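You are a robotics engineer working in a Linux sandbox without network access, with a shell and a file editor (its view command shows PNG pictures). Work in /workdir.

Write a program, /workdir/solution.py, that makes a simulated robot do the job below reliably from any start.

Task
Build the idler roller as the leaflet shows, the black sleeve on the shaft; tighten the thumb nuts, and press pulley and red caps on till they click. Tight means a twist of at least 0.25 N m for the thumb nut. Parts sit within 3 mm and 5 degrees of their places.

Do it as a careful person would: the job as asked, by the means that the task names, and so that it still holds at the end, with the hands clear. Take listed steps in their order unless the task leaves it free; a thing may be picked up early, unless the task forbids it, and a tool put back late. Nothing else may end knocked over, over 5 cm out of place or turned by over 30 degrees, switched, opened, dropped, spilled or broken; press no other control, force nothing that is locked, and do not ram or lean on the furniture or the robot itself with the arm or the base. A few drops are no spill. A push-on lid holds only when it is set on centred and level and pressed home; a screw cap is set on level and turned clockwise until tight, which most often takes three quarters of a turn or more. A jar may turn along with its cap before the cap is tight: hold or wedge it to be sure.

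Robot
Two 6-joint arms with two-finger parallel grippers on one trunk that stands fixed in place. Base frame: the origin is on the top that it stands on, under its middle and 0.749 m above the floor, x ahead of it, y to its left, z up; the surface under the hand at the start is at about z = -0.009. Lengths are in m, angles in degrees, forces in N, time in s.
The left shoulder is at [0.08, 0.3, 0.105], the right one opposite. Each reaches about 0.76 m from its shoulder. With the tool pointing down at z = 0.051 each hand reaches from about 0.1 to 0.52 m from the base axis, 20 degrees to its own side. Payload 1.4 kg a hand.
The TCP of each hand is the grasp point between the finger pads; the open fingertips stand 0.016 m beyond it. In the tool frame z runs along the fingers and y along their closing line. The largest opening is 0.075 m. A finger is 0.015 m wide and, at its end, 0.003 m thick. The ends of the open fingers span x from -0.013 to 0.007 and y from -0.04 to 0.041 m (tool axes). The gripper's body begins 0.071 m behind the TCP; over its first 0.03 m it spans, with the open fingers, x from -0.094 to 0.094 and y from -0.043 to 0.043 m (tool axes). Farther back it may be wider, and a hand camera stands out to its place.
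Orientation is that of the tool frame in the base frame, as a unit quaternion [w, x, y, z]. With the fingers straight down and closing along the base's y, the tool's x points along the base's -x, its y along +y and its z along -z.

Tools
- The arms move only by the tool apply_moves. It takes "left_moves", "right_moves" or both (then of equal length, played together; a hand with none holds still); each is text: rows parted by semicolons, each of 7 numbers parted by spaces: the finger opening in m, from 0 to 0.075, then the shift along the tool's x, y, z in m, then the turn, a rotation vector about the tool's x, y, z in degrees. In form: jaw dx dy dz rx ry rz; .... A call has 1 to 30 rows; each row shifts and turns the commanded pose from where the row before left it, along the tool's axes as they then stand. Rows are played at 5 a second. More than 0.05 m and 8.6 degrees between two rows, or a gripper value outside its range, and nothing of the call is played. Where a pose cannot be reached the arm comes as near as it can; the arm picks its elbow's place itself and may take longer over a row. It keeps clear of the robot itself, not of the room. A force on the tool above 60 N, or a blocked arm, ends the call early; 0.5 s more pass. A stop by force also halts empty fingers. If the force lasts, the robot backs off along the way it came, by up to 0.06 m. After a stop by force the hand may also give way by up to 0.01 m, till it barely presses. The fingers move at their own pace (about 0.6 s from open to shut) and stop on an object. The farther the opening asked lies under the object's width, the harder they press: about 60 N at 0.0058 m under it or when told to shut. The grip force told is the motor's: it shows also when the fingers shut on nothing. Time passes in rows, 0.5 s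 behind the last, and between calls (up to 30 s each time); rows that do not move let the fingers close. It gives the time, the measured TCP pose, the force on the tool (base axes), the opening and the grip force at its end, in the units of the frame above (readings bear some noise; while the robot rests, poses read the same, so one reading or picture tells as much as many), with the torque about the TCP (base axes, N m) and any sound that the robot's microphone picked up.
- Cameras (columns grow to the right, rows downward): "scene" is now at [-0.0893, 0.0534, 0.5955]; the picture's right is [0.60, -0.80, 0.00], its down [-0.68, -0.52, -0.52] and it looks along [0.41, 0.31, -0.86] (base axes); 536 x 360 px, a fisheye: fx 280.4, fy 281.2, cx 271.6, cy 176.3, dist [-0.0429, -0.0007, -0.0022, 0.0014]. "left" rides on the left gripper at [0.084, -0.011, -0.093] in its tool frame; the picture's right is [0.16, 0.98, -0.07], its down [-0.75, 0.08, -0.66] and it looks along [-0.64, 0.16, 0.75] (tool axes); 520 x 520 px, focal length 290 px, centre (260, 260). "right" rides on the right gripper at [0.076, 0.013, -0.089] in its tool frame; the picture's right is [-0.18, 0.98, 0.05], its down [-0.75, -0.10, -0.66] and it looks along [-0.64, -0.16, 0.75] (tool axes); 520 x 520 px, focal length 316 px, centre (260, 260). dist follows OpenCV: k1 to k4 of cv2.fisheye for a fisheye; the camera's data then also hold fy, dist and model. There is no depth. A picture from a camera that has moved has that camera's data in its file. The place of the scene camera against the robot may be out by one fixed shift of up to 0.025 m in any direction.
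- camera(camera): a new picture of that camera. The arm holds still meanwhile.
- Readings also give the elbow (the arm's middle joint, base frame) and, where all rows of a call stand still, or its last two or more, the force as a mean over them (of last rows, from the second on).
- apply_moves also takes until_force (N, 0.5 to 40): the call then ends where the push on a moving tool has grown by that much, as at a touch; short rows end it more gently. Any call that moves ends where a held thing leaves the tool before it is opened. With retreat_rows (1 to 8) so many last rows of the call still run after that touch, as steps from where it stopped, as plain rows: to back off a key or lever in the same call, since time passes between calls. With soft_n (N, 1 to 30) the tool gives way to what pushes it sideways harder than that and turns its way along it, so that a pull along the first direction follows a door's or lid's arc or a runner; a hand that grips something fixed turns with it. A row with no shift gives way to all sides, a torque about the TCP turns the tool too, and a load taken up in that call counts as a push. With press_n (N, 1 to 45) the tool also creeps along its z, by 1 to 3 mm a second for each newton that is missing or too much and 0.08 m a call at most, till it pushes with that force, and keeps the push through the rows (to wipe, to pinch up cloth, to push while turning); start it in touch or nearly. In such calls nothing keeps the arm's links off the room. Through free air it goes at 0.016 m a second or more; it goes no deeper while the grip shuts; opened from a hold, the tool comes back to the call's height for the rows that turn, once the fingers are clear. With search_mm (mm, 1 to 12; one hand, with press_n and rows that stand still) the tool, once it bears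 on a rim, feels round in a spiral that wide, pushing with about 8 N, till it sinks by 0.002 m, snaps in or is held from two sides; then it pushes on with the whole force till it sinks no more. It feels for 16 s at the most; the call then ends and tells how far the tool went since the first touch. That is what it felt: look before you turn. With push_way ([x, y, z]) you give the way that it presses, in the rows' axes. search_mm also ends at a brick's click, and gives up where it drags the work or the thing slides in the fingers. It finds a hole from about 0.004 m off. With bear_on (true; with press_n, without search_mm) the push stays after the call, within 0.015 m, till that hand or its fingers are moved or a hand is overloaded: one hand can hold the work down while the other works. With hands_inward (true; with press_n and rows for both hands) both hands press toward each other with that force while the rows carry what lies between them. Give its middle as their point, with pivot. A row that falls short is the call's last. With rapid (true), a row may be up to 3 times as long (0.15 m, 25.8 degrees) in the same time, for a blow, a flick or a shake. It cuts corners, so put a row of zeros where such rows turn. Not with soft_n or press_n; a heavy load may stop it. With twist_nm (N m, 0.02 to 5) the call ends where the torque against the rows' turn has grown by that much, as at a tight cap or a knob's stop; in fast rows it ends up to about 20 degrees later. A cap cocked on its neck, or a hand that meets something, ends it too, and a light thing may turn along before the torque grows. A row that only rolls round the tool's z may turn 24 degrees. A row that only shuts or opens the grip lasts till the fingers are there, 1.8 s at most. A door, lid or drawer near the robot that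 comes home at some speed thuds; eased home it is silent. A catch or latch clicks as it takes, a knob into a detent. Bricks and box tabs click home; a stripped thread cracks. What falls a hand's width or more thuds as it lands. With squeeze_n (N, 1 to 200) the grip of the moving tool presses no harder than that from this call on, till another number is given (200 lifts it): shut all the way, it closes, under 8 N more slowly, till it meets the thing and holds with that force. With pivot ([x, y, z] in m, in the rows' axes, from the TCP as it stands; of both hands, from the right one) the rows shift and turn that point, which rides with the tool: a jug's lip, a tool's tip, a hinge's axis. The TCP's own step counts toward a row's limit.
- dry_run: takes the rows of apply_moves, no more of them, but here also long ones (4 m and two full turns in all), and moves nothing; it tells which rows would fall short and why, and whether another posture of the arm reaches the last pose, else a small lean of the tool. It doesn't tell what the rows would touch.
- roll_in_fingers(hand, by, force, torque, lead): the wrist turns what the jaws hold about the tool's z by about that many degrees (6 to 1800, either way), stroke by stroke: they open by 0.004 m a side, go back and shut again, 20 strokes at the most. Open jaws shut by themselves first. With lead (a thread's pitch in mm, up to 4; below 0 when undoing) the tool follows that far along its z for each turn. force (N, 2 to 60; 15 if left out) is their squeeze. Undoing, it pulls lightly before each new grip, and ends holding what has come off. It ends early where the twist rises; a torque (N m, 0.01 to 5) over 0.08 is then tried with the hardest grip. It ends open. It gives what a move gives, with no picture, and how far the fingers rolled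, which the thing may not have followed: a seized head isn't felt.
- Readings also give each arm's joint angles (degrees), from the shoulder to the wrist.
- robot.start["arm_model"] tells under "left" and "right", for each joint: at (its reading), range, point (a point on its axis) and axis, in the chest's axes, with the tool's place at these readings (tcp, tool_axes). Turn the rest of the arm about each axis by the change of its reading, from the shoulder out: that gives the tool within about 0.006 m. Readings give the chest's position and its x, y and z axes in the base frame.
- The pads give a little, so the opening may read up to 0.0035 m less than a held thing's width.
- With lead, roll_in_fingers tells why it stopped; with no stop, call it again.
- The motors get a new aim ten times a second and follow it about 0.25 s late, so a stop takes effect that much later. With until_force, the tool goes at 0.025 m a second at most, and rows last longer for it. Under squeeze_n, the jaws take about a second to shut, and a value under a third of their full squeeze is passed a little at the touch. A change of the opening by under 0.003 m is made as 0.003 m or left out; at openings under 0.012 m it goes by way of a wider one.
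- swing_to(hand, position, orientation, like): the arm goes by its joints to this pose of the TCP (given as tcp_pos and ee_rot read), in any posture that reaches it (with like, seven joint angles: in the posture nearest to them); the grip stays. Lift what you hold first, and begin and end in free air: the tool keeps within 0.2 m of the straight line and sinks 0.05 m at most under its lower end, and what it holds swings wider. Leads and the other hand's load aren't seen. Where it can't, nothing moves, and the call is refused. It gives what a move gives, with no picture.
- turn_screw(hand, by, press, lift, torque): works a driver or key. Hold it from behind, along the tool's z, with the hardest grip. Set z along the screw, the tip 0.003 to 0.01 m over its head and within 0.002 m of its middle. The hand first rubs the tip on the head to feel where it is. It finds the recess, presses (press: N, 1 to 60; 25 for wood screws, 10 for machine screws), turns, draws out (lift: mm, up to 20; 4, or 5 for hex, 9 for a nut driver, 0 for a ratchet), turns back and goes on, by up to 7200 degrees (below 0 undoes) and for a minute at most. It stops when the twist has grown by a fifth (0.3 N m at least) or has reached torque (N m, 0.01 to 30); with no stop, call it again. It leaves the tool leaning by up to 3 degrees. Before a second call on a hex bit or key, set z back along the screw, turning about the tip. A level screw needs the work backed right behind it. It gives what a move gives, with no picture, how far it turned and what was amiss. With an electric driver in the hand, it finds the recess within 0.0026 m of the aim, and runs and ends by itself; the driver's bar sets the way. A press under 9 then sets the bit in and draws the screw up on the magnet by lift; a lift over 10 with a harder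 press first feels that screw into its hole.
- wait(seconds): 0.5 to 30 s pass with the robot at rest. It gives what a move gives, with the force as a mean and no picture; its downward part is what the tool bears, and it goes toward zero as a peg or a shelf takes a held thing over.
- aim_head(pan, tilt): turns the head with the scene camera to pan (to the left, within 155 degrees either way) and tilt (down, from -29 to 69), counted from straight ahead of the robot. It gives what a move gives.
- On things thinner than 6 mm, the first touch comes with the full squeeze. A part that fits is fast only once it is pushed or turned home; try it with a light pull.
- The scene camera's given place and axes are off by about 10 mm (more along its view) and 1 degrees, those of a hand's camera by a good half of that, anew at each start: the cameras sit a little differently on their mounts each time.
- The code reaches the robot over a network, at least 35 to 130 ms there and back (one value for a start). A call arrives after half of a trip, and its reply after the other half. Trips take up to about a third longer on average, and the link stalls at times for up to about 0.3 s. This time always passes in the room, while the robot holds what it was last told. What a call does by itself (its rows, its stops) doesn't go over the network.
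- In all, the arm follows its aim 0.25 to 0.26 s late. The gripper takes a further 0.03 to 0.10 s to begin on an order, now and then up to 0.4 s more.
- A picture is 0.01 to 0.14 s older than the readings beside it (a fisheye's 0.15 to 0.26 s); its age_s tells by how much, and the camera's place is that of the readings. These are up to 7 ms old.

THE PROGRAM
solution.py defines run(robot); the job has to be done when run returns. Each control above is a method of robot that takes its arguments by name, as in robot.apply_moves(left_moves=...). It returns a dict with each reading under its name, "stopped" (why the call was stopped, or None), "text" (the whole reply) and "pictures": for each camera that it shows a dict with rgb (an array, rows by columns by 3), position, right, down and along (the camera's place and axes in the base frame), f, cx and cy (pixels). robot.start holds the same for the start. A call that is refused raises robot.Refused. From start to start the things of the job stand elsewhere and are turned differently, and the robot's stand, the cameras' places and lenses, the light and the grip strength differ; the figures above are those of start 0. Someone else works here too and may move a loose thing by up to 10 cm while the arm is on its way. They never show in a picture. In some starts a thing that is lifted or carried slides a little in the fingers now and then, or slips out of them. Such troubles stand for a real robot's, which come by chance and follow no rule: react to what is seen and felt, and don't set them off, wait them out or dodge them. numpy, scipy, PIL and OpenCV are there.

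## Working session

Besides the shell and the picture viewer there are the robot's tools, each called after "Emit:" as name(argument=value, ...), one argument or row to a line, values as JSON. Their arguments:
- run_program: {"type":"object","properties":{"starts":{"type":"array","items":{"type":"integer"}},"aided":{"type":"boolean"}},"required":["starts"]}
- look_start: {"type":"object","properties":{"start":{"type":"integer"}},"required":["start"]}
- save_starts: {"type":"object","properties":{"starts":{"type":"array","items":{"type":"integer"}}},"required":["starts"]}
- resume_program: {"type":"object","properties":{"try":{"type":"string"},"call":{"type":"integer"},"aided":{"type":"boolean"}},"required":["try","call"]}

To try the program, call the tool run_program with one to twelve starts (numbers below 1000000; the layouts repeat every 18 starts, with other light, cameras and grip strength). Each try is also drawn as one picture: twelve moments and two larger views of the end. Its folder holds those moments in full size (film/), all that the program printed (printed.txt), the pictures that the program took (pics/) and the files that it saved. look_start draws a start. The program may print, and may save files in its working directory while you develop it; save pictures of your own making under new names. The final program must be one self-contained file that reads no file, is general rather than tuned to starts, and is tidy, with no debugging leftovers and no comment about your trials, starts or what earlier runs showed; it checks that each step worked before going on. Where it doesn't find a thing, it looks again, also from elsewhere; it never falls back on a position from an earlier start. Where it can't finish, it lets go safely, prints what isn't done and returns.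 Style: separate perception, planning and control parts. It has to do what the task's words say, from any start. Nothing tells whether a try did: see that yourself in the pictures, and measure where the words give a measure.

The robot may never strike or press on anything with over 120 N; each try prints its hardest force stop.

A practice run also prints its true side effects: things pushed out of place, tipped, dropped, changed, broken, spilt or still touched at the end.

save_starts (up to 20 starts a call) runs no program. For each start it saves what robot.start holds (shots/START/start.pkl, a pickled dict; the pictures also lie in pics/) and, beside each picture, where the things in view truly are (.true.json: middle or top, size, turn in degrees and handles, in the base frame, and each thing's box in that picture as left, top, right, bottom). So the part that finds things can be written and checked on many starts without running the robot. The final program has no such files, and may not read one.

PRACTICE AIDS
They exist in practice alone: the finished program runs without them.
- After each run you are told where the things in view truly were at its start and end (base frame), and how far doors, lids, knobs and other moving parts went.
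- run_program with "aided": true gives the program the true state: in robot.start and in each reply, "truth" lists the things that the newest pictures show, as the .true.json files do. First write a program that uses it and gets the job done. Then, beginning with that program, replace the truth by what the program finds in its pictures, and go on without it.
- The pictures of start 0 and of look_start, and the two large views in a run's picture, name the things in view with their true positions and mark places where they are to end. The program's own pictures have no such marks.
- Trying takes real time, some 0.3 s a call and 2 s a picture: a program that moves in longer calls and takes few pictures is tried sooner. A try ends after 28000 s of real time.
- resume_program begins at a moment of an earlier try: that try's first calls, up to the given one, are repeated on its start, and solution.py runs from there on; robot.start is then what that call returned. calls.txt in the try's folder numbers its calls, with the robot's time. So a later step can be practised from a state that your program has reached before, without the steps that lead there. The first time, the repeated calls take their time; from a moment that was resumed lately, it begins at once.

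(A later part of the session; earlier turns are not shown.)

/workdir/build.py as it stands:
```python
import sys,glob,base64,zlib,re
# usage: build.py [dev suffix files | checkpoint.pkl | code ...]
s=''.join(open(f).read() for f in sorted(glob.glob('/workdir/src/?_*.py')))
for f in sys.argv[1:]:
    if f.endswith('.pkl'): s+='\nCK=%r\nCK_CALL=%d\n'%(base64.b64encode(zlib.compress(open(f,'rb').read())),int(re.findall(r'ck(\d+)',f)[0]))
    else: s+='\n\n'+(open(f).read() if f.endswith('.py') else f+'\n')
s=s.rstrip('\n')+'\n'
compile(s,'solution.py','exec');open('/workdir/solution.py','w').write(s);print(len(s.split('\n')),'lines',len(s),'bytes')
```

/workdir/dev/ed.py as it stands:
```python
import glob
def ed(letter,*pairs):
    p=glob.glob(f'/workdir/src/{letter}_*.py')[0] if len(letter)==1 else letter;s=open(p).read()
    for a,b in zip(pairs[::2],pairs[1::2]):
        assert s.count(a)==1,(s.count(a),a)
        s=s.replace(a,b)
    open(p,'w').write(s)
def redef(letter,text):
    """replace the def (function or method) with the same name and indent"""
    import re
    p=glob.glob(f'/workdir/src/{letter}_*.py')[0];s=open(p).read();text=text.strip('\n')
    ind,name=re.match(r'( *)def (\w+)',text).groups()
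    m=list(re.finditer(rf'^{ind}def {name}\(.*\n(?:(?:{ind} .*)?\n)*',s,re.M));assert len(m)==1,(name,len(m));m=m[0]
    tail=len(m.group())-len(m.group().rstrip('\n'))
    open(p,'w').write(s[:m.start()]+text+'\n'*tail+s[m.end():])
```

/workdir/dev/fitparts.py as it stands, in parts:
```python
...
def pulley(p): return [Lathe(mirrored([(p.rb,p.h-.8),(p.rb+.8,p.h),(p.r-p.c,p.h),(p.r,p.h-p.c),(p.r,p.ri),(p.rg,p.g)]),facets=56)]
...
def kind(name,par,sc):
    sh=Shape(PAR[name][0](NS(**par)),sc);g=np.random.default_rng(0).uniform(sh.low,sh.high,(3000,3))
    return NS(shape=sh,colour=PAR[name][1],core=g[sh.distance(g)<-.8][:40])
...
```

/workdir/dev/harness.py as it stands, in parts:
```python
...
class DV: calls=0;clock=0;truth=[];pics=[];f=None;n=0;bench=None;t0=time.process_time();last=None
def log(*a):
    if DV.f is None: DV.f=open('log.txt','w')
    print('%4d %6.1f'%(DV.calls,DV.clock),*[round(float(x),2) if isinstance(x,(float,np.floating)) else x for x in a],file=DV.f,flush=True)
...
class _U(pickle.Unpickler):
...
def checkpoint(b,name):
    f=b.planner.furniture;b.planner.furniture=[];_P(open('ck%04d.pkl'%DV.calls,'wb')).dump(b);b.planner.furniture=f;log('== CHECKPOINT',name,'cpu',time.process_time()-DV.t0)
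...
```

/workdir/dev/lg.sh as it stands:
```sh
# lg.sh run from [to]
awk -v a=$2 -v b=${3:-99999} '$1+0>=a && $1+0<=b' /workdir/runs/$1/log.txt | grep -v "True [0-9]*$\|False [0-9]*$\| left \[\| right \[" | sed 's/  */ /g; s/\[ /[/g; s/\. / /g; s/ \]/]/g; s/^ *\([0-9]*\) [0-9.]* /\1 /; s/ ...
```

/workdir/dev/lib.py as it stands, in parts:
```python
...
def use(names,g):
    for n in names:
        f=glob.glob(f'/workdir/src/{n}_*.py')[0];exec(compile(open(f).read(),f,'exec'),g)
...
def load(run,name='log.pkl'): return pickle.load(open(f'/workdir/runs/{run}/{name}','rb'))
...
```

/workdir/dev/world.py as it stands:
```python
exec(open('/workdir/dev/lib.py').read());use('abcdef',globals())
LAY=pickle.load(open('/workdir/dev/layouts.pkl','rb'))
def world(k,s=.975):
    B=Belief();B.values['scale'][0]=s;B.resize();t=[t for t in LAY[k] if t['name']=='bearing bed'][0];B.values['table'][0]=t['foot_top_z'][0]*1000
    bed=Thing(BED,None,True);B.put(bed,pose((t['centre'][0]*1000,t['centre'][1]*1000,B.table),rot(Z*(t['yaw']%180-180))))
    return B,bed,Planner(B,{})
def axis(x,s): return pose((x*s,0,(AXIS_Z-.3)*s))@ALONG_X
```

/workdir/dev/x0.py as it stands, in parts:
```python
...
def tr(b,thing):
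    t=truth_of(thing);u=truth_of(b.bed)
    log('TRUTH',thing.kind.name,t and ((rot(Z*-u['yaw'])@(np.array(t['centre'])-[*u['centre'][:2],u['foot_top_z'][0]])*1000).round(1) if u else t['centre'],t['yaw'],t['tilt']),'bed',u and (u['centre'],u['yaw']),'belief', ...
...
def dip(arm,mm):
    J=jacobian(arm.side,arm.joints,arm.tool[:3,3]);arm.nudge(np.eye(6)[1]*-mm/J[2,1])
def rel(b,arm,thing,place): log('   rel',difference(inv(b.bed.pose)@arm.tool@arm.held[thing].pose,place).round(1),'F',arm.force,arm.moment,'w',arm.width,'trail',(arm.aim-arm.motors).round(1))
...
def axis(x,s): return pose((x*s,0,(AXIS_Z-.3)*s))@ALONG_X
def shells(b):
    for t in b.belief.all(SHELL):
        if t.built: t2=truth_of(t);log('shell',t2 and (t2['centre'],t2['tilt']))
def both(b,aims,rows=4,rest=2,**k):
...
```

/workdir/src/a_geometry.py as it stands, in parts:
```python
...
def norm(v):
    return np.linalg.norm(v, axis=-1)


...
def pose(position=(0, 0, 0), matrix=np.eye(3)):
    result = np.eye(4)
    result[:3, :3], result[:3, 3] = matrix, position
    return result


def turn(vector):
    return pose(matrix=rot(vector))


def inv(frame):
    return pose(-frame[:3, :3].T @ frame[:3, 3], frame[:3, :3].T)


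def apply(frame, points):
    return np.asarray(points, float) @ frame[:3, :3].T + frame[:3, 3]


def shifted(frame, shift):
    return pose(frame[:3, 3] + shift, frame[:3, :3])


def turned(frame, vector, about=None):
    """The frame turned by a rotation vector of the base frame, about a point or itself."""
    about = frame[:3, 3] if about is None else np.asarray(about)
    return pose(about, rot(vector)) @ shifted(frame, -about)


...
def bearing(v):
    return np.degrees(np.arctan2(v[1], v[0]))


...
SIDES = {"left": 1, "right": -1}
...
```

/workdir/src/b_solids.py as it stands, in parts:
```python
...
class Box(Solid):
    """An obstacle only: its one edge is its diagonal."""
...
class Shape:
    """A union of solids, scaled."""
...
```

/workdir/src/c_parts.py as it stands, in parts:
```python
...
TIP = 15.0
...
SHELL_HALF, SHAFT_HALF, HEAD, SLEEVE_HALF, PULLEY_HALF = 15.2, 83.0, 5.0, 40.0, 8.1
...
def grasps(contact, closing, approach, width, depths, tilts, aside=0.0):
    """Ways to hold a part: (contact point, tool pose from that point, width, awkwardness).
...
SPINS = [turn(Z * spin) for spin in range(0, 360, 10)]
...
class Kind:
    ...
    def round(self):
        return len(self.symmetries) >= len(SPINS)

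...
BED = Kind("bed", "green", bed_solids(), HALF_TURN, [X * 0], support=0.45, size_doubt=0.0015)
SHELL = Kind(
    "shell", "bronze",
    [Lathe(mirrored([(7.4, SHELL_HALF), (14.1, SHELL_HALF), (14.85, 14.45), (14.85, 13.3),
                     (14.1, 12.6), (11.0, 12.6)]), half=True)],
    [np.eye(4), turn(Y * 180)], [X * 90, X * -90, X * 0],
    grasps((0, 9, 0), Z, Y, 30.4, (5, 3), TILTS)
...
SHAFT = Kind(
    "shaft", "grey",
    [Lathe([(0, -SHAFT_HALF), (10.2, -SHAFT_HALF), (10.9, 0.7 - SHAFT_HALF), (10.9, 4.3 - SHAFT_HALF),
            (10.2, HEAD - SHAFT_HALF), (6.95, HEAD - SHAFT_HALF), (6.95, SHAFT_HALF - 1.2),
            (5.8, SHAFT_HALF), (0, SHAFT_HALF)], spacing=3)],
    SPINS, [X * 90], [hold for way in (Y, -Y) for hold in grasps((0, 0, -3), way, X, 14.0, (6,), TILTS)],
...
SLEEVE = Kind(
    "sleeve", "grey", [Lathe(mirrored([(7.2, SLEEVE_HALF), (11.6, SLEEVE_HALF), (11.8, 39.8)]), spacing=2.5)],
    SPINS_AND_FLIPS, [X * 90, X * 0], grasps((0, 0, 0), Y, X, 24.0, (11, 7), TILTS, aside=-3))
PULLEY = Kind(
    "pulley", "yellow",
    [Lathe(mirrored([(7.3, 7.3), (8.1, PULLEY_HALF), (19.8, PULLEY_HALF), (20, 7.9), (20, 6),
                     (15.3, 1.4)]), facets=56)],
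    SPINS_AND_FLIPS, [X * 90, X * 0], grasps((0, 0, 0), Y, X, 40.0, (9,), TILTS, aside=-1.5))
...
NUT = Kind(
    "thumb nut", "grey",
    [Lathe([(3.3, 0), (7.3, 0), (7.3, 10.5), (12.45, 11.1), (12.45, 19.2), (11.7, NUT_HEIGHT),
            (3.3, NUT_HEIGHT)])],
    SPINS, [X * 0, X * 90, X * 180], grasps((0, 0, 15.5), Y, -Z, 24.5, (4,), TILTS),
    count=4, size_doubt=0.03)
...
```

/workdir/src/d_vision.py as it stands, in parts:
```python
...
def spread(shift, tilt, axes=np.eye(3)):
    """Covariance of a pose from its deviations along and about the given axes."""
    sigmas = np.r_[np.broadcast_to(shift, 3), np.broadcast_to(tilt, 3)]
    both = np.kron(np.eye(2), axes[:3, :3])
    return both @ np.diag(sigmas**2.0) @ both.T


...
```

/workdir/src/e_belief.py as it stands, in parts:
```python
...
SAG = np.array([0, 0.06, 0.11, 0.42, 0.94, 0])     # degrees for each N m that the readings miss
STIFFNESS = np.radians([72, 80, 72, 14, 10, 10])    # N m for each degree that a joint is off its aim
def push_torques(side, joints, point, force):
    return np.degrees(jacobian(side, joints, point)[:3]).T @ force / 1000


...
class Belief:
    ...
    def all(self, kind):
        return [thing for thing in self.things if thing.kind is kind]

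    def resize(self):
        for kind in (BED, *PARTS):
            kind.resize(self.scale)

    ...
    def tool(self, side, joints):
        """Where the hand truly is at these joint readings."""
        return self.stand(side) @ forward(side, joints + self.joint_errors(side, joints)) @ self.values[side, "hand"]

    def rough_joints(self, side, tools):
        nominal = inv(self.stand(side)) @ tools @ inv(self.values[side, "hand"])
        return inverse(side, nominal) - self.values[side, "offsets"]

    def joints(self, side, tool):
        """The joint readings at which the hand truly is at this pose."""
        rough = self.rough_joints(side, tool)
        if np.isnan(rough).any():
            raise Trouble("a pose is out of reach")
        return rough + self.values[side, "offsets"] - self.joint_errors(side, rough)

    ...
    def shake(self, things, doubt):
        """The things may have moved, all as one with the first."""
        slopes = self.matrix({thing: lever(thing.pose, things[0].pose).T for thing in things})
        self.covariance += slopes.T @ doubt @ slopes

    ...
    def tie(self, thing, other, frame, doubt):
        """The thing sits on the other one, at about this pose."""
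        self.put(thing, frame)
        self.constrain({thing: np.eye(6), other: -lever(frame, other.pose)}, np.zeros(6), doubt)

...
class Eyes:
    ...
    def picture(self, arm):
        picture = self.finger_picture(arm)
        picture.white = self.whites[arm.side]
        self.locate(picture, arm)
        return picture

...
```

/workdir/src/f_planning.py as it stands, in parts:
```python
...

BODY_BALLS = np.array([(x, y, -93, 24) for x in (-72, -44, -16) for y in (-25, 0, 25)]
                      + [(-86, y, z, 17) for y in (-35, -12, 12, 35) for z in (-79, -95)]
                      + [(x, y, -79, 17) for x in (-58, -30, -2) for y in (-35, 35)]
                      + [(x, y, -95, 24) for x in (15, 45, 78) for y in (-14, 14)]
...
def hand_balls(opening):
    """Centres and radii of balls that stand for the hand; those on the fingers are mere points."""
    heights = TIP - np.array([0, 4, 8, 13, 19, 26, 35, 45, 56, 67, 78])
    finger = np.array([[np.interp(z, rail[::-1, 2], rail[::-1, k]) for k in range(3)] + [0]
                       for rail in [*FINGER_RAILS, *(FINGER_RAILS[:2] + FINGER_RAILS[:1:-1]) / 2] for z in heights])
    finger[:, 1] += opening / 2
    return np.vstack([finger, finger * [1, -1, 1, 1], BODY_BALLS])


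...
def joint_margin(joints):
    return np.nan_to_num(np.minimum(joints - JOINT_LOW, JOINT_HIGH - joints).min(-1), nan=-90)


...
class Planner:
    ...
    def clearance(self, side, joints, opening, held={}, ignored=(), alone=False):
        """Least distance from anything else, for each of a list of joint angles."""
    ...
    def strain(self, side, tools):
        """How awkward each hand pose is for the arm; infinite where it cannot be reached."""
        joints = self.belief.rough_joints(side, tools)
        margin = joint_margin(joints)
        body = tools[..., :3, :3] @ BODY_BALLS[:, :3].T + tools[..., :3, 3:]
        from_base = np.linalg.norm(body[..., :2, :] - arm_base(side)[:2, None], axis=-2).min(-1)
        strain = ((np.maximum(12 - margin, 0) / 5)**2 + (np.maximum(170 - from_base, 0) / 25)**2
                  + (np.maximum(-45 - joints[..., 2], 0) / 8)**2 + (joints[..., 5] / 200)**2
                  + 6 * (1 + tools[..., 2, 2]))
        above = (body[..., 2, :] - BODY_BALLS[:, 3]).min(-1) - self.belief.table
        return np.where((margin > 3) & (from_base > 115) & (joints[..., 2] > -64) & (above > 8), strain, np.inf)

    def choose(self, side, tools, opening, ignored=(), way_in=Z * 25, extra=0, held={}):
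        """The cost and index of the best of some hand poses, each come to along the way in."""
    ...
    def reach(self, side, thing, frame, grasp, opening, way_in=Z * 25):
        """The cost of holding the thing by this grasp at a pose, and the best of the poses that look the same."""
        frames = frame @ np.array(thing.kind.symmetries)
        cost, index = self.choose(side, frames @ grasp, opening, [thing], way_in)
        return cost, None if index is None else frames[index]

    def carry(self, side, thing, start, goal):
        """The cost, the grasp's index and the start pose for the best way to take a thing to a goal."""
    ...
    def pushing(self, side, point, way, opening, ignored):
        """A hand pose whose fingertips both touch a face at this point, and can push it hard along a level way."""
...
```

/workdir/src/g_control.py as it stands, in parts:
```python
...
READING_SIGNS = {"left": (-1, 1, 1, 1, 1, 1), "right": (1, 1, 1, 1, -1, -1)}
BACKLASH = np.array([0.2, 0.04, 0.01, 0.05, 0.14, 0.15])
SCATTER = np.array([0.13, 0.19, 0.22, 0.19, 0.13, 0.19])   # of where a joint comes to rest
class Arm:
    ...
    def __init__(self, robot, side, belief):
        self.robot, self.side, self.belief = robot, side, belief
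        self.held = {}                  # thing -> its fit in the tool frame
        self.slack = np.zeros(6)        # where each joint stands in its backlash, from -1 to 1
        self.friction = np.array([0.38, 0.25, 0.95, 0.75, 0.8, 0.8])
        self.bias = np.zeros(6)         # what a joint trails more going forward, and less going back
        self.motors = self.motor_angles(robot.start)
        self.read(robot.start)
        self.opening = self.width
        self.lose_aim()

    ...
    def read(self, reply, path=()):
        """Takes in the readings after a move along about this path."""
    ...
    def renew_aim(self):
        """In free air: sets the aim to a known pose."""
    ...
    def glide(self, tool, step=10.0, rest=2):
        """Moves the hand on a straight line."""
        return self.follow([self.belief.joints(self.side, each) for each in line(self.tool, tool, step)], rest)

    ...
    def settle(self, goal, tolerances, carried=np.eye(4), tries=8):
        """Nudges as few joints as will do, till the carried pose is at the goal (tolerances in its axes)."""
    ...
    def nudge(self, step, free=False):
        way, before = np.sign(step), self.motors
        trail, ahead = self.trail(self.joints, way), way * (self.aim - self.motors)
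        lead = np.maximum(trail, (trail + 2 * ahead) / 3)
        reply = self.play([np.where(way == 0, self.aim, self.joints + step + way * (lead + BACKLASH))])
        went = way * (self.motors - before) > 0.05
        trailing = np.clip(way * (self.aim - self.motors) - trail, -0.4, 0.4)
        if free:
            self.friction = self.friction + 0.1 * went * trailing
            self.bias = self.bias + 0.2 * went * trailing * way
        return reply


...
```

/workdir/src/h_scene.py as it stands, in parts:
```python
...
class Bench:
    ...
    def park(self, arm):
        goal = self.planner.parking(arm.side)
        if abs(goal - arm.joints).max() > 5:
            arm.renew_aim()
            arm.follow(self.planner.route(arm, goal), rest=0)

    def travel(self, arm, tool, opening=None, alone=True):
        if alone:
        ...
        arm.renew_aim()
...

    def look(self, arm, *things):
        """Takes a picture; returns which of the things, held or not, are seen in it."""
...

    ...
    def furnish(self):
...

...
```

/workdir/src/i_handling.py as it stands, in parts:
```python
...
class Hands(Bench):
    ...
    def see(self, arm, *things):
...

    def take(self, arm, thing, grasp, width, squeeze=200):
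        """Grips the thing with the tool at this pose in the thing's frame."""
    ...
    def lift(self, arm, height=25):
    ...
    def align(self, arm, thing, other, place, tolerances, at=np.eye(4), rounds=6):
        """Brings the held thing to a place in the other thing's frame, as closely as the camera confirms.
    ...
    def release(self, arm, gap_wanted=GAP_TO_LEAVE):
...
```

```bash
cd /workdir && python - <<'E'
exec(open('/workdir/dev/ed.py').read())
ed('g','''            self.friction = self.friction + 0.1 * went * trailing
            self.bias = self.bias + 0.2 * went * trailing * way
''','''            self.friction = np.clip(self.friction + 0.06 * went * trailing, 0.75 * FRICTION, 1.35 * FRICTION)
            self.bias = np.clip(self.bias + 0.2 * went * trailing * way, -0.6, 0.6)
''','np.array([0.38, 0.25, 0.95, 0.75, 0.8, 0.8])','FRICTION','BACKLASH = np','FRICTION = np.array([0.38, 0.25, 0.95, 0.75, 0.8, 0.8])\nBACKLASH = np')
ed('h','''        arm.renew_aim()
        arm.opening = arm.opening if''','''        arm.renew_aim()
        arm.bias = np.zeros(6)
        arm.opening = arm.opening if''')
E
cat > dev/x8.py <<'E'
def main(b):
    B=b.belief;shaft,sleeve,pulley=(B.all(k)[0] for k in (SHAFT,SLEEVE,PULLEY));L,R=b.arms['left'],b.arms['right']
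    B.values['scale'][0]=s=.975;B.resize();way=b.bed.pose[:3,0];side=b.bed.pose[:3,1];B.shake([b.bed],spread((3,3,2),(.01,.01,.5)));B.shake([pulley],spread(3,1))
    for t,x in ((shaft,-10),(sleeve,0)): B.tie(t,b.bed,b.bed.pose@axis(x,s),spread((.1,.1,1),.05,b.bed.pose@axis(0,s)))
    for a in (L,R): a.friction=FRICTION;a.bias=np.zeros(6);b.lift(a,40)
    def show(): b.eyes.picture(R);tr(b,pulley);tr(b,shaft)
    fr=pulley.pose;c,i,f2=b.planner.carry('left',pulley,fr,fr);g=PULLEY.grasps[i];pulley.pose=f2;b.take(L,pulley,g,39);b.lift(L,10);b.see(L,pulley)
    T=turned(L.tool,Z*110,pulley.middle);L.glide(T);L.glide(shifted(T,Z*-8));dip(L,2);dip(L,2);b.release(L,10);b.lift(L,40);b.look(L,pulley);tr(b,pulley)
    best=(np.inf,)
    for i,g in enumerate(PULLEY.grasps):
        fr=b.bed.pose@axis(86,s)@turn(X*180)@np.array(SPINS)
        c,k=b.planner.choose('right',fr@g,46,[pulley,shaft],Z*25);c2,f2=b.planner.reach('right',pulley,pulley.pose,g,50)
        if c+c2<best[0]: best=(c+c2,g,inv(b.bed.pose)@fr[k],f2,i)
    _,g,place,f2,i=best;log('camera sides',T[:3,0],(f2@g)[:3,0],i)
    pulley.pose=f2;b.take(R,pulley,g,40*s);b.lift(R,50);b.see(R,pulley)
    b.travel(R,b.bed.pose@shifted(place,Z*45)@inv(R.held[pulley].pose));b.look(R,b.bed,shaft,pulley)
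    R.glide(b.bed.pose@shifted(place,X*15+Z*30)@inv(R.held[pulley].pose));R.glide(b.bed.pose@shifted(place,X*8+Z*2)@inv(R.held[pulley].pose));b.look(R,b.bed,shaft,pulley)
    def approach(arm,t,z,op):
        w=way*SIDES[arm.side];T=inv(t.pose)@b.planner.pushing(arm.side,apply(t.pose,Z*z*s)-4*w+Z*(2 if op else 0),w,op,[])
        b.travel(arm,shifted(t.pose@T,-w*15+Z*5),op,alone=False);b.look(arm,b.bed,t)
        arm.glide(t.pose@T);b.look(arm,b.bed,t)
        ft=pose(apply(t.pose@T,[1,0,TIP]),b.bed.pose[:3,:3]);c=inv(t.pose@T)@ft
        arm.settle(shifted(ft,w*1),(1.5,1.2,1.2,2,2,2),c);return ft,c
    ft,c=approach(L,shaft,-SHAFT_HALF,0)
    log(b.align(R,pulley,b.bed,place,(.6,.6,1.5,2,2,8),pose(Z*8*s)));tr(b,pulley);checkpoint(b,'aligned')
    for d in (7,13,19): L.settle(shifted(ft,way*d),(1,2,2,4,4,4),c,tries=3);R.read(DV.last);rel(b,R,pulley,place)
    show()
    def aim(a,F): return base[a]+push_torques(a.side,base[a]+B.values[a.side,'offsets'],pt[a],F)*(1/STIFFNESS+SAG)
    base={a:a.motors for a in (L,R)};pt={L:apply(L.tool,[1,0,TIP]),R:pulley.middle}
    for y,z in ((0,0),(3,0),(3,-3),(0,-4),(-3,-3),(-3,0)):
        r=both(b,{L:aim(L,way*4),R:aim(R,-way*4+side*y+Z*z)});rel(b,R,pulley,place)
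        if (inv(b.bed.pose)@R.tool@R.held[pulley].pose)[0,3]<88: break
    both(b,{a:a.motors for a in (L,R)});b.release(R,10);b.lift(R,40);show();checkpoint(b,'released')
    for t,x in ((shaft,5.5),(pulley,85)): B.tie(t,b.bed,b.bed.pose@axis(x,s),spread((.1,.1,2),.05,b.bed.pose@axis(0,s)))
    approach(R,pulley,PULLEY_HALF,20);checkpoint(b,'ready')
    base={a:B.joints(a.side,shifted(a.tool,-way*7*(a is R))) for a in (L,R)};pt={a:apply(a.tool,[1,0,TIP]) for a in (L,R)}
    for F in (4,10,16,22,28,34,40,46,52):
        r=both(b,{a:aim(a,way*F*SIDES[a.side]-Z*.18*F) for a in (L,R)},rest=3)
        log(F,'L',L.force,'R',R.force);show()
        if 'snap' in r['text'] or r['stopped']: break
    both(b,{a:aim(a,0*way) for a in (L,R)},rows=10)
    for a in (R,L): a.glide(shifted(a.tool,-way*SIDES[a.side]*15))
    show();shells(b);checkpoint(b,'pressed')
E
python build.py dev/harness.py dev/x0.py dev/x8.py runs/030_start8/ck0310.pkl
```

```text
1987 lines 301822 bytes
```

Emit:
resume_program(
  try="030_start8",
  call=310,
  aided=true,
)

```text
start 8: the program ran to its end; ended at 633 s after 136 calls; force stops 0; side effects: idler nut0 is still touched; picture: runs/038_start8/film.png
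truly, at the start (base frame, m): bearing bed middle [0.3, 0.084, 0.025], turned -90.0 degrees; bearing shell middle [0.231, 0.367, 0.007], turned -153.0 degrees; bearing shell middle [0.259, 0.305, 0.007], turned -6.0 degrees; idler shaft middle [0.393, 0.401, 0.015], turned 5.0 degrees; roller sleeve middle [0.322, 0.443, 0.019], turned -175.0 degrees; bearing cap middle [0.39, -0.19, 0.012], turned 44.0 degrees; bearing cap middle [0.377, -0.274, 0.012], turned -126.0 degrees; belt pulley middle [0.329, 0.336, 0.019], turned 5.0 degrees; nipple cap middle [0.352, -0.316, 0.006], turned -104.0 degrees; thumb nut middle [0.328, -0.148, 0.01], turned 164.0 degrees; thumb nut middle [0.296, -0.209, 0.01], turned 166.0 degrees; nipple cap middle [0.378, -0.336, 0.006], turned 92.0 degrees; thumb nut middle [0.281, -0.265, 0.01], turned -167.0 degrees; thumb nut middle [0.264, -0.339, 0.01], turned -18.0 degrees; idler cap tray middle [0.338, -0.268, 0.003], turned -106.0 degrees; idler shaft tray middle [0.311, 0.393, 0.008], turned -85.0 degrees
truly, at the end (base frame, m): bearing bed middle [0.3, 0.084, 0.025], turned -90.0 degrees; bearing shell middle [0.3, 0.028, 0.023], turned 90.0 degrees; bearing shell middle [0.3, 0.139, 0.023], turned 90.0 degrees; bearing shell middle [0.232, 0.367, 0.007], turned -153.0 degrees; idler shaft middle [0.3, 0.078, 0.03], turned 180.0 degrees; roller sleeve middle [0.3, 0.082, 0.03], turned 180.0 degrees; bearing cap middle [0.39, -0.19, 0.012], turned 44.0 degrees; bearing cap middle [0.377, -0.274, 0.012], turned -126.0 degrees; belt pulley middle [0.3, 0.003, 0.03], turned 0.0 degrees; thumb nut middle [0.296, -0.209, 0.01], turned 166.0 degrees; thumb nut middle [0.281, -0.265, 0.01], turned -167.0 degrees; thumb nut middle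 [0.264, -0.339, 0.01], turned -18.0 degrees; idler shaft tray middle [0.311, 0.393, 0.008], turned -85.0 degrees; idler cap tray middle [0.338, -0.268, 0.003], turned -106.0 degrees; idler roller leaflet middle [0.58, 0.078, 0.129], turned -92.0 degrees
```

```bash
cd /workdir && sh dev/lg.sh 038_start8 310 | grep -v " s0\.\|settle True" | sed 's/ belief.*//; s/array//; s/, 0.025//'
```

```text
333 TRUTH pulley (([1., -103., 20.]), -68.0, 90) bed ([0.3, 0.084], -90.0)
333 camera sides [-0.94 -0.34 0] [-0.92 -0.34 -0.17] 4
365 settle False 6 [0.7 -0.8 3.1 0.6 0.3 1.4]
372 settle False 6 [1 -1.3 3.5 -0.3 0.3 1.2]
379 settle False 6 [1.1 -1.2 4.1 -0.2 0.3 1.2]
386 settle False 6 [1.2 -1.3 4.4 -0.2 0.2 1.2]
393 settle False 6 [1.2 -1.3 4.5 -0.2 0.1 1.2]
400 settle False 6 [1.3 -1.3 4.7 -0.1 0.1 1.2]
400 False
400 TRUTH pulley (([88., -1., 35.]), -6.0, 89) bed ([0.3, 0.084], -90.0)
400 == CHECKPOINT aligned cpu 4.04
403 settle False 3 [0.9 -0.6 1 0.3 0.1 0.4]
403 rel [4.7 -1.3 1.3 1.2 0.1 -0.1] F [0.5 -4.8 5.8] [0.26 0.12 0.16] w 37.4 trail [0.8 2 0.8 -4.5 2.9 -1.2]
405 rel [5 -1.8 0.9 1.1 0.1 -0.4] F [0.9 -3.7 6.3] [0.18 0.13 0.06] w 37.4 trail [0.8 2 0.7 -4.5 3 -0.9]
408 settle False 3 [1.5 -1.7 -1.4 -0.1 0.6 1.5]
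408 rel [5.4 -2.1 0.1 1.1 0 -0.5] F [2.3 -4.3 6.4] [0.29 0.16 0.15] w 37.4 trail [0.9 2 0.5 -4.3 3.2 -0.8]
409 TRUTH pulley (([89., -1., 34.]), -8.0, 89) bed ([0.3, 0.084], -90.0)
409 TRUTH shaft (([6., -1., 34.]), 180.0, 90) bed ([0.3, 0.084], -90.0)
410 rel [5 -1.7 0.5 1.2 0.1 -0.5] F [0.7 -5.8 1.2] [0.22 0.02 0.11] w 37.4 trail [0.8 -0.2 -0.8 -3.6 2.7 -0.1]
411 rel [5.3 -1.3 0.6 1.3 -0 -0.5] F [-2.4 -3.8 0.1] [0.11 0 0.08] w 37.4 trail [0.2 -0.3 -1.3 -5.5 0.2 0.5]
412 rel [5.3 -1.1 0.6 1.4 -0 -0.3] F [-1.6 -3.7 2.9] [0.12 0.08 0.09] w 37.4 trail [0.2 0.5 -0.7 -5.6 0.4 0.3]
413 rel [5.3 -1.3 0.4 1.3 -0 -0.3] F [-0.4 -3.2 2.6] [0.17 0.07 0.07] w 37.4 trail [0.8 0.9 0 -3.7 2.9 -0.5]
414 rel [5.2 -1.6 0.4 1.2 0 -0.3] F [4.4 -5.7 2.7] [0.13 0.02 0.06] w 37.1 trail [1.4 0.8 0.3 -1.8 5.4 -1.2]
415 rel [5.1 -1.5 0.5 1.2 0 -0.3] F [3 -4.7 1.9] [0.17 0.06 0.05] w 37.1 trail [1.4 -0 -0.3 -1.7 5.1 -1.2]
419 TRUTH pulley (([88., -1., 33.]), 27.0, 99) bed ([0.3, 0.084], -90.0)
419 TRUTH shaft (([6., -1., 34.]), 180.0, 90) bed ([0.3, 0.084], -90.0)
419 == CHECKPOINT released cpu 4.25
432 == CHECKPOINT ready cpu 4.81
433 4 L [0 3.9 -1.3] R [-3.3 -5.6 -0.2]
434 TRUTH pulley (([82., -0., 34.]), 0.0, 90) bed ([0.3, 0.084], -90.0)
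434 TRUTH shaft (([5., -0., 34.]), 180.0, 90) bed ([0.3, 0.084], -90.0)
435 10 L [0.4 8.5 1.2] R [-3 -10.3 0.2]
436 TRUTH pulley (([82., -0., 34.]), -1.0, 90) bed ([0.3, 0.084], -90.0)
436 TRUTH shaft (([5., -0., 34.]), 180.0, 90) bed ([0.3, 0.084], -90.0)
437 16 L [0.9 15.5 0] R [-3.6 -16.1 0.5]
438 TRUTH pulley (([82., -0., 34.]), -1.0, 90) bed ([0.3, 0.084], -90.0)
438 TRUTH shaft (([5., -0., 34.]), 180.0, 90) bed ([0.3, 0.084], -90.0)
439 22 L [1.2 19.9 0.1] R [-4.2 -21.1 0.8]
440 TRUTH pulley (([81., -0., 34.]), -1.0, 90) bed ([0.3, 0.084], -90.0)
440 TRUTH shaft (([5., -0., 34.]), 180.0, 90) bed ([0.3, 0.084], -90.0)
441 >> apply_moves {} heard: snap
441 28 L [0.1 24 -0.4] R [-5 -27.1 1.2]
442 TRUTH pulley (([81., -0., 34.]), -1.0, 90) bed ([0.3, 0.084], -90.0)
442 TRUTH shaft (([6., -0., 34.]), -180.0, 90) bed ([0.3, 0.084], -90.0)
446 TRUTH pulley (([81., -0., 34.]), 0.0, 90) bed ([0.3, 0.084], -90.0)
446 TRUTH shaft (([6., -0., 34.]), 180.0, 90) bed ([0.3, 0.084], -90.0)
446 shell ([0.3, 0.028, 0.023], 0)
446 shell ([0.3, 0.139, 0.023], 0)
446 == CHECKPOINT pressed cpu 5.0
446 scale 97.5 table -2.81
446 END cpu 5.0
```

```bash
cd /workdir && python - <<'E'
s=open('dev/x8.py').read().split('\n')
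s[6:8]=["    T=L.tool;PULLEY.holds=grasps((0,0,0),Y,X,40.,(4,),(-20,),aside=-1.5);PULLEY.resize(s)"]
s='\n'.join(s).replace('axis(86,s)','axis(89,s)').replace("    for y,z in ((0,0),(3,0),(3,-3),(0,-4),(-3,-3),(-3,0)):\n","    for y,z in ((3,0),(3,-3),(0,-4),(-3,-3),(-3,0)):\n        if (inv(b.bed.pose)@R.tool@R.held[pulley].pose)[0,3]<90: break\n").replace('34,40,46,52','34,40')
open('dev/x9.py','w').write(s)
E
python build.py dev/harness.py dev/x0.py dev/x9.py runs/030_start8/ck0310.pkl
```

```text
1987 lines 301669 bytes
```

Emit:
resume_program(
  try="030_start8",
  call=310,
  aided=true,
)

```text
start 8: the program ran to its end; ended at 542 s after 79 calls; force stops 0; side effects: the hand isn't clear of idler bed; picture: runs/039_start8/film.png
truly, at the start (base frame, m): bearing bed middle [0.3, 0.084, 0.025], turned -90.0 degrees; bearing shell middle [0.231, 0.367, 0.007], turned -153.0 degrees; bearing shell middle [0.259, 0.305, 0.007], turned -6.0 degrees; idler shaft middle [0.393, 0.401, 0.015], turned 5.0 degrees; roller sleeve middle [0.322, 0.443, 0.019], turned -175.0 degrees; bearing cap middle [0.39, -0.19, 0.012], turned 44.0 degrees; bearing cap middle [0.377, -0.274, 0.012], turned -126.0 degrees; belt pulley middle [0.329, 0.336, 0.019], turned 5.0 degrees; nipple cap middle [0.352, -0.316, 0.006], turned -104.0 degrees; thumb nut middle [0.328, -0.148, 0.01], turned 164.0 degrees; thumb nut middle [0.296, -0.209, 0.01], turned 166.0 degrees; nipple cap middle [0.378, -0.336, 0.006], turned 92.0 degrees; thumb nut middle [0.281, -0.265, 0.01], turned -167.0 degrees; thumb nut middle [0.264, -0.339, 0.01], turned -18.0 degrees; idler cap tray middle [0.338, -0.268, 0.003], turned -106.0 degrees; idler shaft tray middle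 [0.311, 0.393, 0.008], turned -85.0 degrees
truly, at the end (base frame, m): bearing bed middle [0.301, 0.085, 0.025], turned -89.0 degrees; bearing shell middle [0.302, 0.03, 0.023], turned 91.0 degrees; bearing shell middle [0.304, 0.141, 0.024], turned 91.0 degrees; bearing shell middle [0.232, 0.367, 0.007], turned -152.0 degrees; bearing shell middle [0.259, 0.305, 0.007], turned -6.0 degrees; idler shaft middle [0.301, 0.083, 0.03], turned -179.0 degrees; roller sleeve middle [0.301, 0.087, 0.03], turned -179.0 degrees; bearing cap middle [0.39, -0.19, 0.012], turned 44.0 degrees; bearing cap middle [0.377, -0.274, 0.012], turned -126.0 degrees; belt pulley middle [0.303, 0.008, 0.03], turned 2.0 degrees; thumb nut middle [0.296, -0.209, 0.01], turned 166.0 degrees; thumb nut middle [0.281, -0.265, 0.01], turned -167.0 degrees; thumb nut middle [0.264, -0.339, 0.01], turned -18.0 degrees; idler shaft tray middle [0.311, 0.393, 0.008], turned -85.0 degrees; idler cap tray middle [0.338, -0.268, 0.003], turned -106.0 degrees; idler roller leaflet middle [0.58, 0.078, 0.129], turned -92.0 degrees
```

```bash
cd /workdir && sh dev/lg.sh 039_start8 310 | grep -v " s0\.\|settle True\|TRUTH shaft" | sed 's/ bed .*//; s/array//; s/, 0.025//'
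```

```text
312 camera sides [-0.98 -0.17 0.04] [-0.01 -0.94 -0.34] 0
341 settle False 6 [0.1 0 1.9 0 0.1 2.4]
352 True
352 TRUTH pulley (([87., -1., 35.]), 165.0, 88)
352 == CHECKPOINT aligned cpu 2.17
355 settle False 3 [0.7 -1.4 0.5 0.1 -0.1 0]
355 rel [-0.1 -0.1 0.2 2.2 0.8 -0.1] F [1.2 2.1 -1.1] [-0.01 -0.09 0.01] w 37.4 trail [-0.2 -1.1 0.1 1 0.9 -0.8]
356 rel [1.7 -0.6 -0.1 2 0.5 -0.2] F [2 1.4 -0.2] [0.02 -0.05 0] w 37.4 trail [-0.1 -1.2 0.1 0.6 0.9 -0.8]
359 settle False 3 [1.9 -0.9 4.6 0.8 -0.7 1.4]
359 rel [4.4 -2 -0.6 1.5 -0.1 -0.5] F [1.6 1.5 -1] [-0.03 -0.03 -0.03] w 37.4 trail [0 -1.2 0.1 -0.1 1 -0.6]
360 TRUTH pulley (([92., -1., 34.]), 173.0, 89)
361 rel [0.8 1 0.5 2.2 0.7 -0.5] F [-2.8 -2.1 -1.7] [-0.1 0 0.03] w 37.4 trail [0 -0.4 -1.4 -4.5 0.1 0.6]
365 TRUTH pulley (([88., -1., 33.]), 148.0, 82)
365 == CHECKPOINT released cpu 2.34
371 == CHECKPOINT ready cpu 2.79
372 4 L [1.2 4.4 0.4] R [-2.3 -5 -0.5]
373 TRUTH pulley (([88., -1., 34.]), 157.0, 83)
374 10 L [1.1 8.7 0.1] R [-1.7 -9.6 -0.8]
375 TRUTH pulley (([87., -0., 34.]), 157.0, 84)
376 16 L [1.4 16.3 -1] R [-1.2 -11 -1]
377 TRUTH pulley (([77., -0., 34.]), -180.0, 90)
378 22 L [-0.3 20.3 0] R [-3.4 -17.7 0.7]
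379 TRUTH pulley (([77., -0., 34.]), -178.0, 90)
380 28 L [1.2 23.9 0.8] R [-3.3 -22.8 -0.1]
381 TRUTH pulley (([77., -0., 34.]), -178.0, 90)
382 34 L [-1.1 25.4 -0.3] R [-3.8 -26.9 1.2]
383 TRUTH pulley (([77 , -0.3, 34]), -115.0, 93)
384 40 L [-0.7 32.7 1.7] R [-4.3 -33.4 0.4]
385 TRUTH pulley (([77 , 0.7, 34]), -116.0, 93)
389 TRUTH pulley (([77 , 0.7, 34]), 2.0, 90)
389 shell ([0.302, 0.03, 0.023], 0)
389 shell ([0.304, 0.141, 0.024], 30)
389 == CHECKPOINT pressed cpu 3.04
389 scale 97.5 table -2.83
389 END cpu 3.04
```

```bash
cd /workdir && python - <<'E'
import glob,json,pickle
L=pickle.load(open('dev/layouts.pkl','rb'))
for d in sorted(glob.glob('shots/*'),key=lambda d:(int(d.split('/')[1])%18,int(d.split('/')[1]))):
    T={}
    for f in glob.glob(d+'/**/*.true.json',recursive=True):
        j=json.load(open(f));j=j if isinstance(j,list) else j.get('things',j)
        for t in j: T[t['name']]=t
    print(d[6:],*['%s %s %d'%(n.split()[-1],[round(x*1000) for x in T[n]['centre'][:2]],T[n]['yaw']) for n in ('belt pulley','idler shaft','roller sleeve','idler shaft tray') if n in T])
E
```

```text
0 pulley [410, 386] -10 shaft [486, 431] -10 sleeve [429, 487] -10 tray [407, 443] -100
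18 pulley [410, 386] -10 shaft [486, 431] -10 sleeve [429, 487] -10 tray [407, 443] -100
36 pulley [410, 386] -10 shaft [486, 431] -10 sleeve [429, 487] -10 tray [407, 443] -100
1 pulley [243, 517] 18 shaft [292, 597] 18 sleeve [210, 623] 18
19 pulley [243, 517] 18 shaft [292, 597] 18 sleeve [211, 623] -162
37 pulley [243, 517] 18 shaft [292, 597] 18 sleeve [210, 623] 18
2 pulley [338, 102] 19 shaft [382, 177] 19 sleeve [305, 199] 19
3 pulley [304, 319] -3 shaft [374, 372] -3 sleeve [312, 421] 177 tray [295, 375] -93
4 pulley [376, 292] 2 shaft [448, 357] -178 sleeve [375, 405] -178 tray [360, 353] -88
22 pulley [376, 292] 2 shaft [448, 357] -178 sleeve [374, 405] 2
40 pulley [376, 292] 2 shaft [448, 357] -178 sleeve [374, 405] 2
5 pulley [316, 350] -10 shaft [393, 395] -10 sleeve [336, 453] -10 tray [314, 408] -100
23 pulley [316, 350] -10 shaft [393, 395] -10 sleeve [336, 453] -10 tray [314, 408] -100
41 pulley [316, 350] -10 shaft [393, 395] -10 sleeve [336, 453] -10 tray [314, 408] -100
6 pulley [430, 317] -21 shaft [514, 345] -21 sleeve [469, 412] -21 tray [439, 374] -111
7 pulley [339, 412] -22 shaft [422, 440] -22 sleeve [379, 507] -22
8 pulley [329, 336] 5 shaft [393, 401] 5 sleeve [322, 443] -175 tray [311, 393] -85
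9 pulley [545, 326] -33 shaft [632, 337] -34 sleeve [603, 411] -34 tray [565, 379] -123
10 pulley [291, 385] -2 shaft [359, 439] -2 sleeve [297, 487] 178
28 pulley [291, 385] -2 shaft [359, 439] -2 sleeve [297, 487] 178
11 pulley [336, 68] 3 shaft [400, 130] 3 sleeve [331, 173] 3
12 pulley [280, 11] 4 shaft [343, 72] 4 sleeve [274, 113] 4 tray [264, 66] -86
30 pulley [280, 11] 4 shaft [343, 72] 4 sleeve [274, 113] 4 tray [264, 66] -86
13 pulley [372, 256] -13 shaft [452, 298] -13 sleeve [397, 359] -13
14 pulley [317, 74] 3 shaft [386, 140] 3 sleeve [313, 186] 3
15 pulley [346, 357] -7 shaft [426, 410] -7 sleeve [360, 468] -7 tray [340, 419] -97
16 pulley [558, 269] -43 shaft [651, 265] -43 sleeve [633, 347] -43 tray [589, 321] -133
17 pulley [498, 421] -16 shaft [585, 461] -16 sleeve [531, 529] 164
```

```bash
cd /workdir && cat > /tmp/c.py <<'E'
exec(open('/workdir/dev/lib.py').read());use('abcdefghi',globals());exec(open('dev/harness.py').read())
for ck in ('038_start8/ck0446','033_start8/ck0413','038_start8/ck0432','039_start8/ck0389'):
  DV.robot=None;b=_U(open(f'runs/{ck}.pkl','rb')).load();b.belief.resize();b.furnish()
  for a in b.arms.values():
    t=min(b.belief.all(NUT)+[t for t in b.belief.all(SHELL) if not t.built],key=lambda t:norm(t.middle-a.tool[:3,3]))
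    P=apply(inv(a.tool)@t.pose,t.kind.shape.points);d=norm(P-np.clip(P,(-94,-43,-101),(0,43,-71)))
    print(ck,a.side,a.joints.round(),b.planner.clearance(a.side,[a.joints],a.width,ignored=[t for t in b.belief.things if t.kind in (SHAFT,PULLEY,BED) or t.built],alone=True),d.min().round(1),P[d.argmin()].round(),a.force)
E
python /tmp/c.py
```

```text
038_start8/ck0446 left [ 11.   8.  54. -72. -60.  27.] [6.33] 20.0 [-33.  63. -87.] [-2.1 -3.   0.8]
038_start8/ck0446 right [  25.   37.    7.  -14.   44. -111.] [-2.38] 3.4 [-96.  38. -68.] [ 3.6  1.6 -1.7]
033_start8/ck0413 left [ 10.  29.  30. -15. -50.  96.] [-6.32] 0.0 [-93. -27. -77.] [-2.  -2.7  0.6]
033_start8/ck0413 right [  24.   39.    3.  -10.   46. -110.] [2.25] 7.7 [-97.  39. -64.] [ 4.   1.7 -0.4]
038_start8/ck0432 left [  8.   7.  54. -77. -60.  33.] [4.32] 31.5 [-35.  74. -97.] [1.8 1.8 0. ]
038_start8/ck0432 right [  26.   37.    5.  -15.   45. -113.] [3.96] 9.7 [-101.   34.  -64.] [-3.1 -1.2 -0.3]
039_start8/ck0389 left [ 10.   9.  55. -71. -59.  27.] [-1.24] 14.2 [-41.  57. -91.] [-2.1 -3.   0.4]
039_start8/ck0389 right [  24.   36.    7.  -16.   45. -110.] [-0.64] 5.6 [-96.  32. -66.] [ 2.9  0.8 -0.1]
```

```bash
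cd /workdir && python - <<'E'
exec(open('/workdir/dev/ed.py').read())
ed('f','(-86, y, z, 17) for y in (-35, -12, 12, 35) for z in (-79, -95)]','(-84, y, -84, 28) for y in (-33, 0, 33)]',
'(x, y, -79, 17) for x in (-58, -30, -2) for y in (-35, 35)]','(x, y, -84, 28) for x in (-56, -28, -4) for y in (-33, 33)]',
'''[(x, y, -93, 24) for x in (-72, -44, -16) for y in (-25, 0, 25)]
                      + ''','','(above > 8)','(above > 2)',
'TIP - np.array([0, 4, 8, 13, 19, 26, 35, 45, 56, 67, 78])','TIP - np.r_[0:30:2.5, 30:79:8]')
E
cat > /tmp/p.py <<'E'
exec(open('/workdir/dev/world.py').read())
for k in range(18):
    B,bed,P=world(k);s=B.scale;way=bed.pose[:3,0];o=[k]
    P.furniture=[(Shape([Box(135,400,-200,200,0,20),Box(-400,-135,-200,200,0,16)]),bed.pose,0)]
    pt=apply(bed.pose@axis(-77,s),Z*0);w=way
    try:
        T=P.pushing('left',pt,w,0,[]);q=B.joints('left',T);tau=push_torques('left',q,pt,w*42)
        o+=['rise %d yaw %d'%(np.degrees(np.arcsin(-T[2,2])),(bearing(T[:,2])-bearing(w)+180)%360-180),tau.round().astype(int),'|']
    except Trouble: o+=['NONE']
    PULLEY.holds=[h for c in (Y,-Y) for h in grasps((0,0,0),c,X,40.,(5,),range(-60,61,10),aside=0)];PULLEY.resize(s)
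    fr=bed.pose@axis(81,s);tools=(fr@np.array(SPINS)@PULLEY.grasps[:,None]).reshape(-1,4,4);tools=tools[np.isfinite(P.strain('right',tools))];ex=[]
    for q in B.rough_joints('right',tools):
        tau=push_torques('right',q,fr[:3,3],-way*42);give=tau*(1/STIFFNESS+SAG);ex.append(2*np.radians(give)@tau if joint_margin(q+give)>2 else np.inf)
    c,i=P.choose('right',tools,44,[],Z*25,np.array(ex))
    if i is None: o+=['NONE']
    else:
        T=tools[i];q=B.joints('right',T);o+=[(T[:3,2]@bed.pose[:3,:3]).round(1),(T[:3,0]@way).round(1),q.astype(int),push_torques('right',q,fr[:3,3],-way*42).round().astype(int)]
    print(*o)
E
python /tmp/p.py | sed 's/  */ /g'
```

```text
0 rise 29 yaw 30 [-13 2 8 4 -2 1] | [-0.6 -0.5 -0.6] 0.8 [ 41 37 2 -71 47 -4] [ 4 -3 -11 -7 -1 0]
1 rise 25 yaw 30 [-11 2 9 4 -1 1] | [-0.6 0.1 -0.8] 0.8 [ 59 58 -44 -49 23 42] [18 -2 -6 -6 5 0]
2 rise 25 yaw 0 [-16 -1 -4 -2 -1 1] | [-0.6 -0. -0.8] -0.8 [-17 12 40 -47 39 -83] [11 0 1 1 4 0]
3 rise 50 yaw 0 [-8 0 0 0 -4 0] | [-0.6 -0.4 -0.7] 0.8 [ 38 33 0 -32 49 47] [11 -2 -6 -5 5 0]
4 rise 29 yaw 20 [-12 0 2 1 -4 1] | [-0.6 -0.5 -0.6] 0.8 [ 30 38 -4 -30 55 40] [10 -2 -7 -5 4 0]
5 rise 35 yaw 10 [-12 1 4 2 -4 1] | [-0.6 -0.5 -0.6] 0.8 [ 35 43 -12 -34 55 33] [10 -2 -7 -5 4 0]
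6 rise 35 yaw 10 [-17 1 3 2 -4 1] | [-0.6 -0.5 -0.6] 0.8 [ 21 22 23 -59 53 18] [ 5 -2 -10 -6 2 0]
7 rise 35 yaw 10 [-13 1 3 2 -4 1] | [-0.6 -0.5 -0.6] 0.8 [ 33 38 -3 -40 54 29] [ 9 -2 -8 -5 3 0]
8 rise 35 yaw 10 [-10 0 1 1 -4 1] | [-0.6 -0.5 -0.6] 0.8 [ 33 38 -4 -27 54 44] [10 -2 -6 -4 5 0]
9 rise 29 yaw 30 [-15 2 7 4 -2 1] | [-0.6 -0.5 -0.6] 0.8 [ 36 31 11 -75 46 -5] [ 3 -3 -12 -7 -1 0]
10 rise 25 yaw 10 [-10 1 6 3 -3 1] | [-0.6 -0.5 -0.6] 0.8 [ 42 49 -22 -33 54 28] [10 -2 -7 -6 3 0]
11 rise 25 yaw -40 [-7 -3 -8 -5 0 0] | [-0.5 0.2 -0.9] -0.9 [-15 27 14 -31 30 -54] [14 2 7 4 4 0]
12 rise 25 yaw -10 [-14 -1 -5 -3 -1 1] | [-0.5 -0.4 -0.7] -0.9 [-36 14 40 -15 18 -72] [6 1 5 2 5 0]
13 rise 29 yaw 20 [-12 0 2 1 -4 1] | [-0.6 -0.5 -0.6] 0.8 [ 29 29 11 -40 55 36] [ 8 -2 -8 -5 4 0]
14 rise 25 yaw -20 [-11 -2 -7 -4 0 1] | [-0.6 -0. -0.8] -0.8 [-23 19 33 -32 35 -60] [11 1 6 3 4 0]
15 rise 35 yaw 10 [-12 1 4 2 -4 1] | [-0.6 -0.5 -0.6] 0.8 [ 37 40 -8 -41 54 25] [ 9 -2 -8 -6 3 0]
16 rise 25 yaw 60 [-14 3 9 5 -1 0] | [-0.6 0.5 -0.6] 0.8 [ 72 37 -3 -50 -51 -17] [-7 -2 -9 -6 -2 0]
17 rise 25 yaw 30 [-13 2 7 4 -2 1] | [-0.6 -0.5 -0.6] 0.8 [ 39 36 1 -62 50 5] [ 5 -3 -10 -7 1 0]
```

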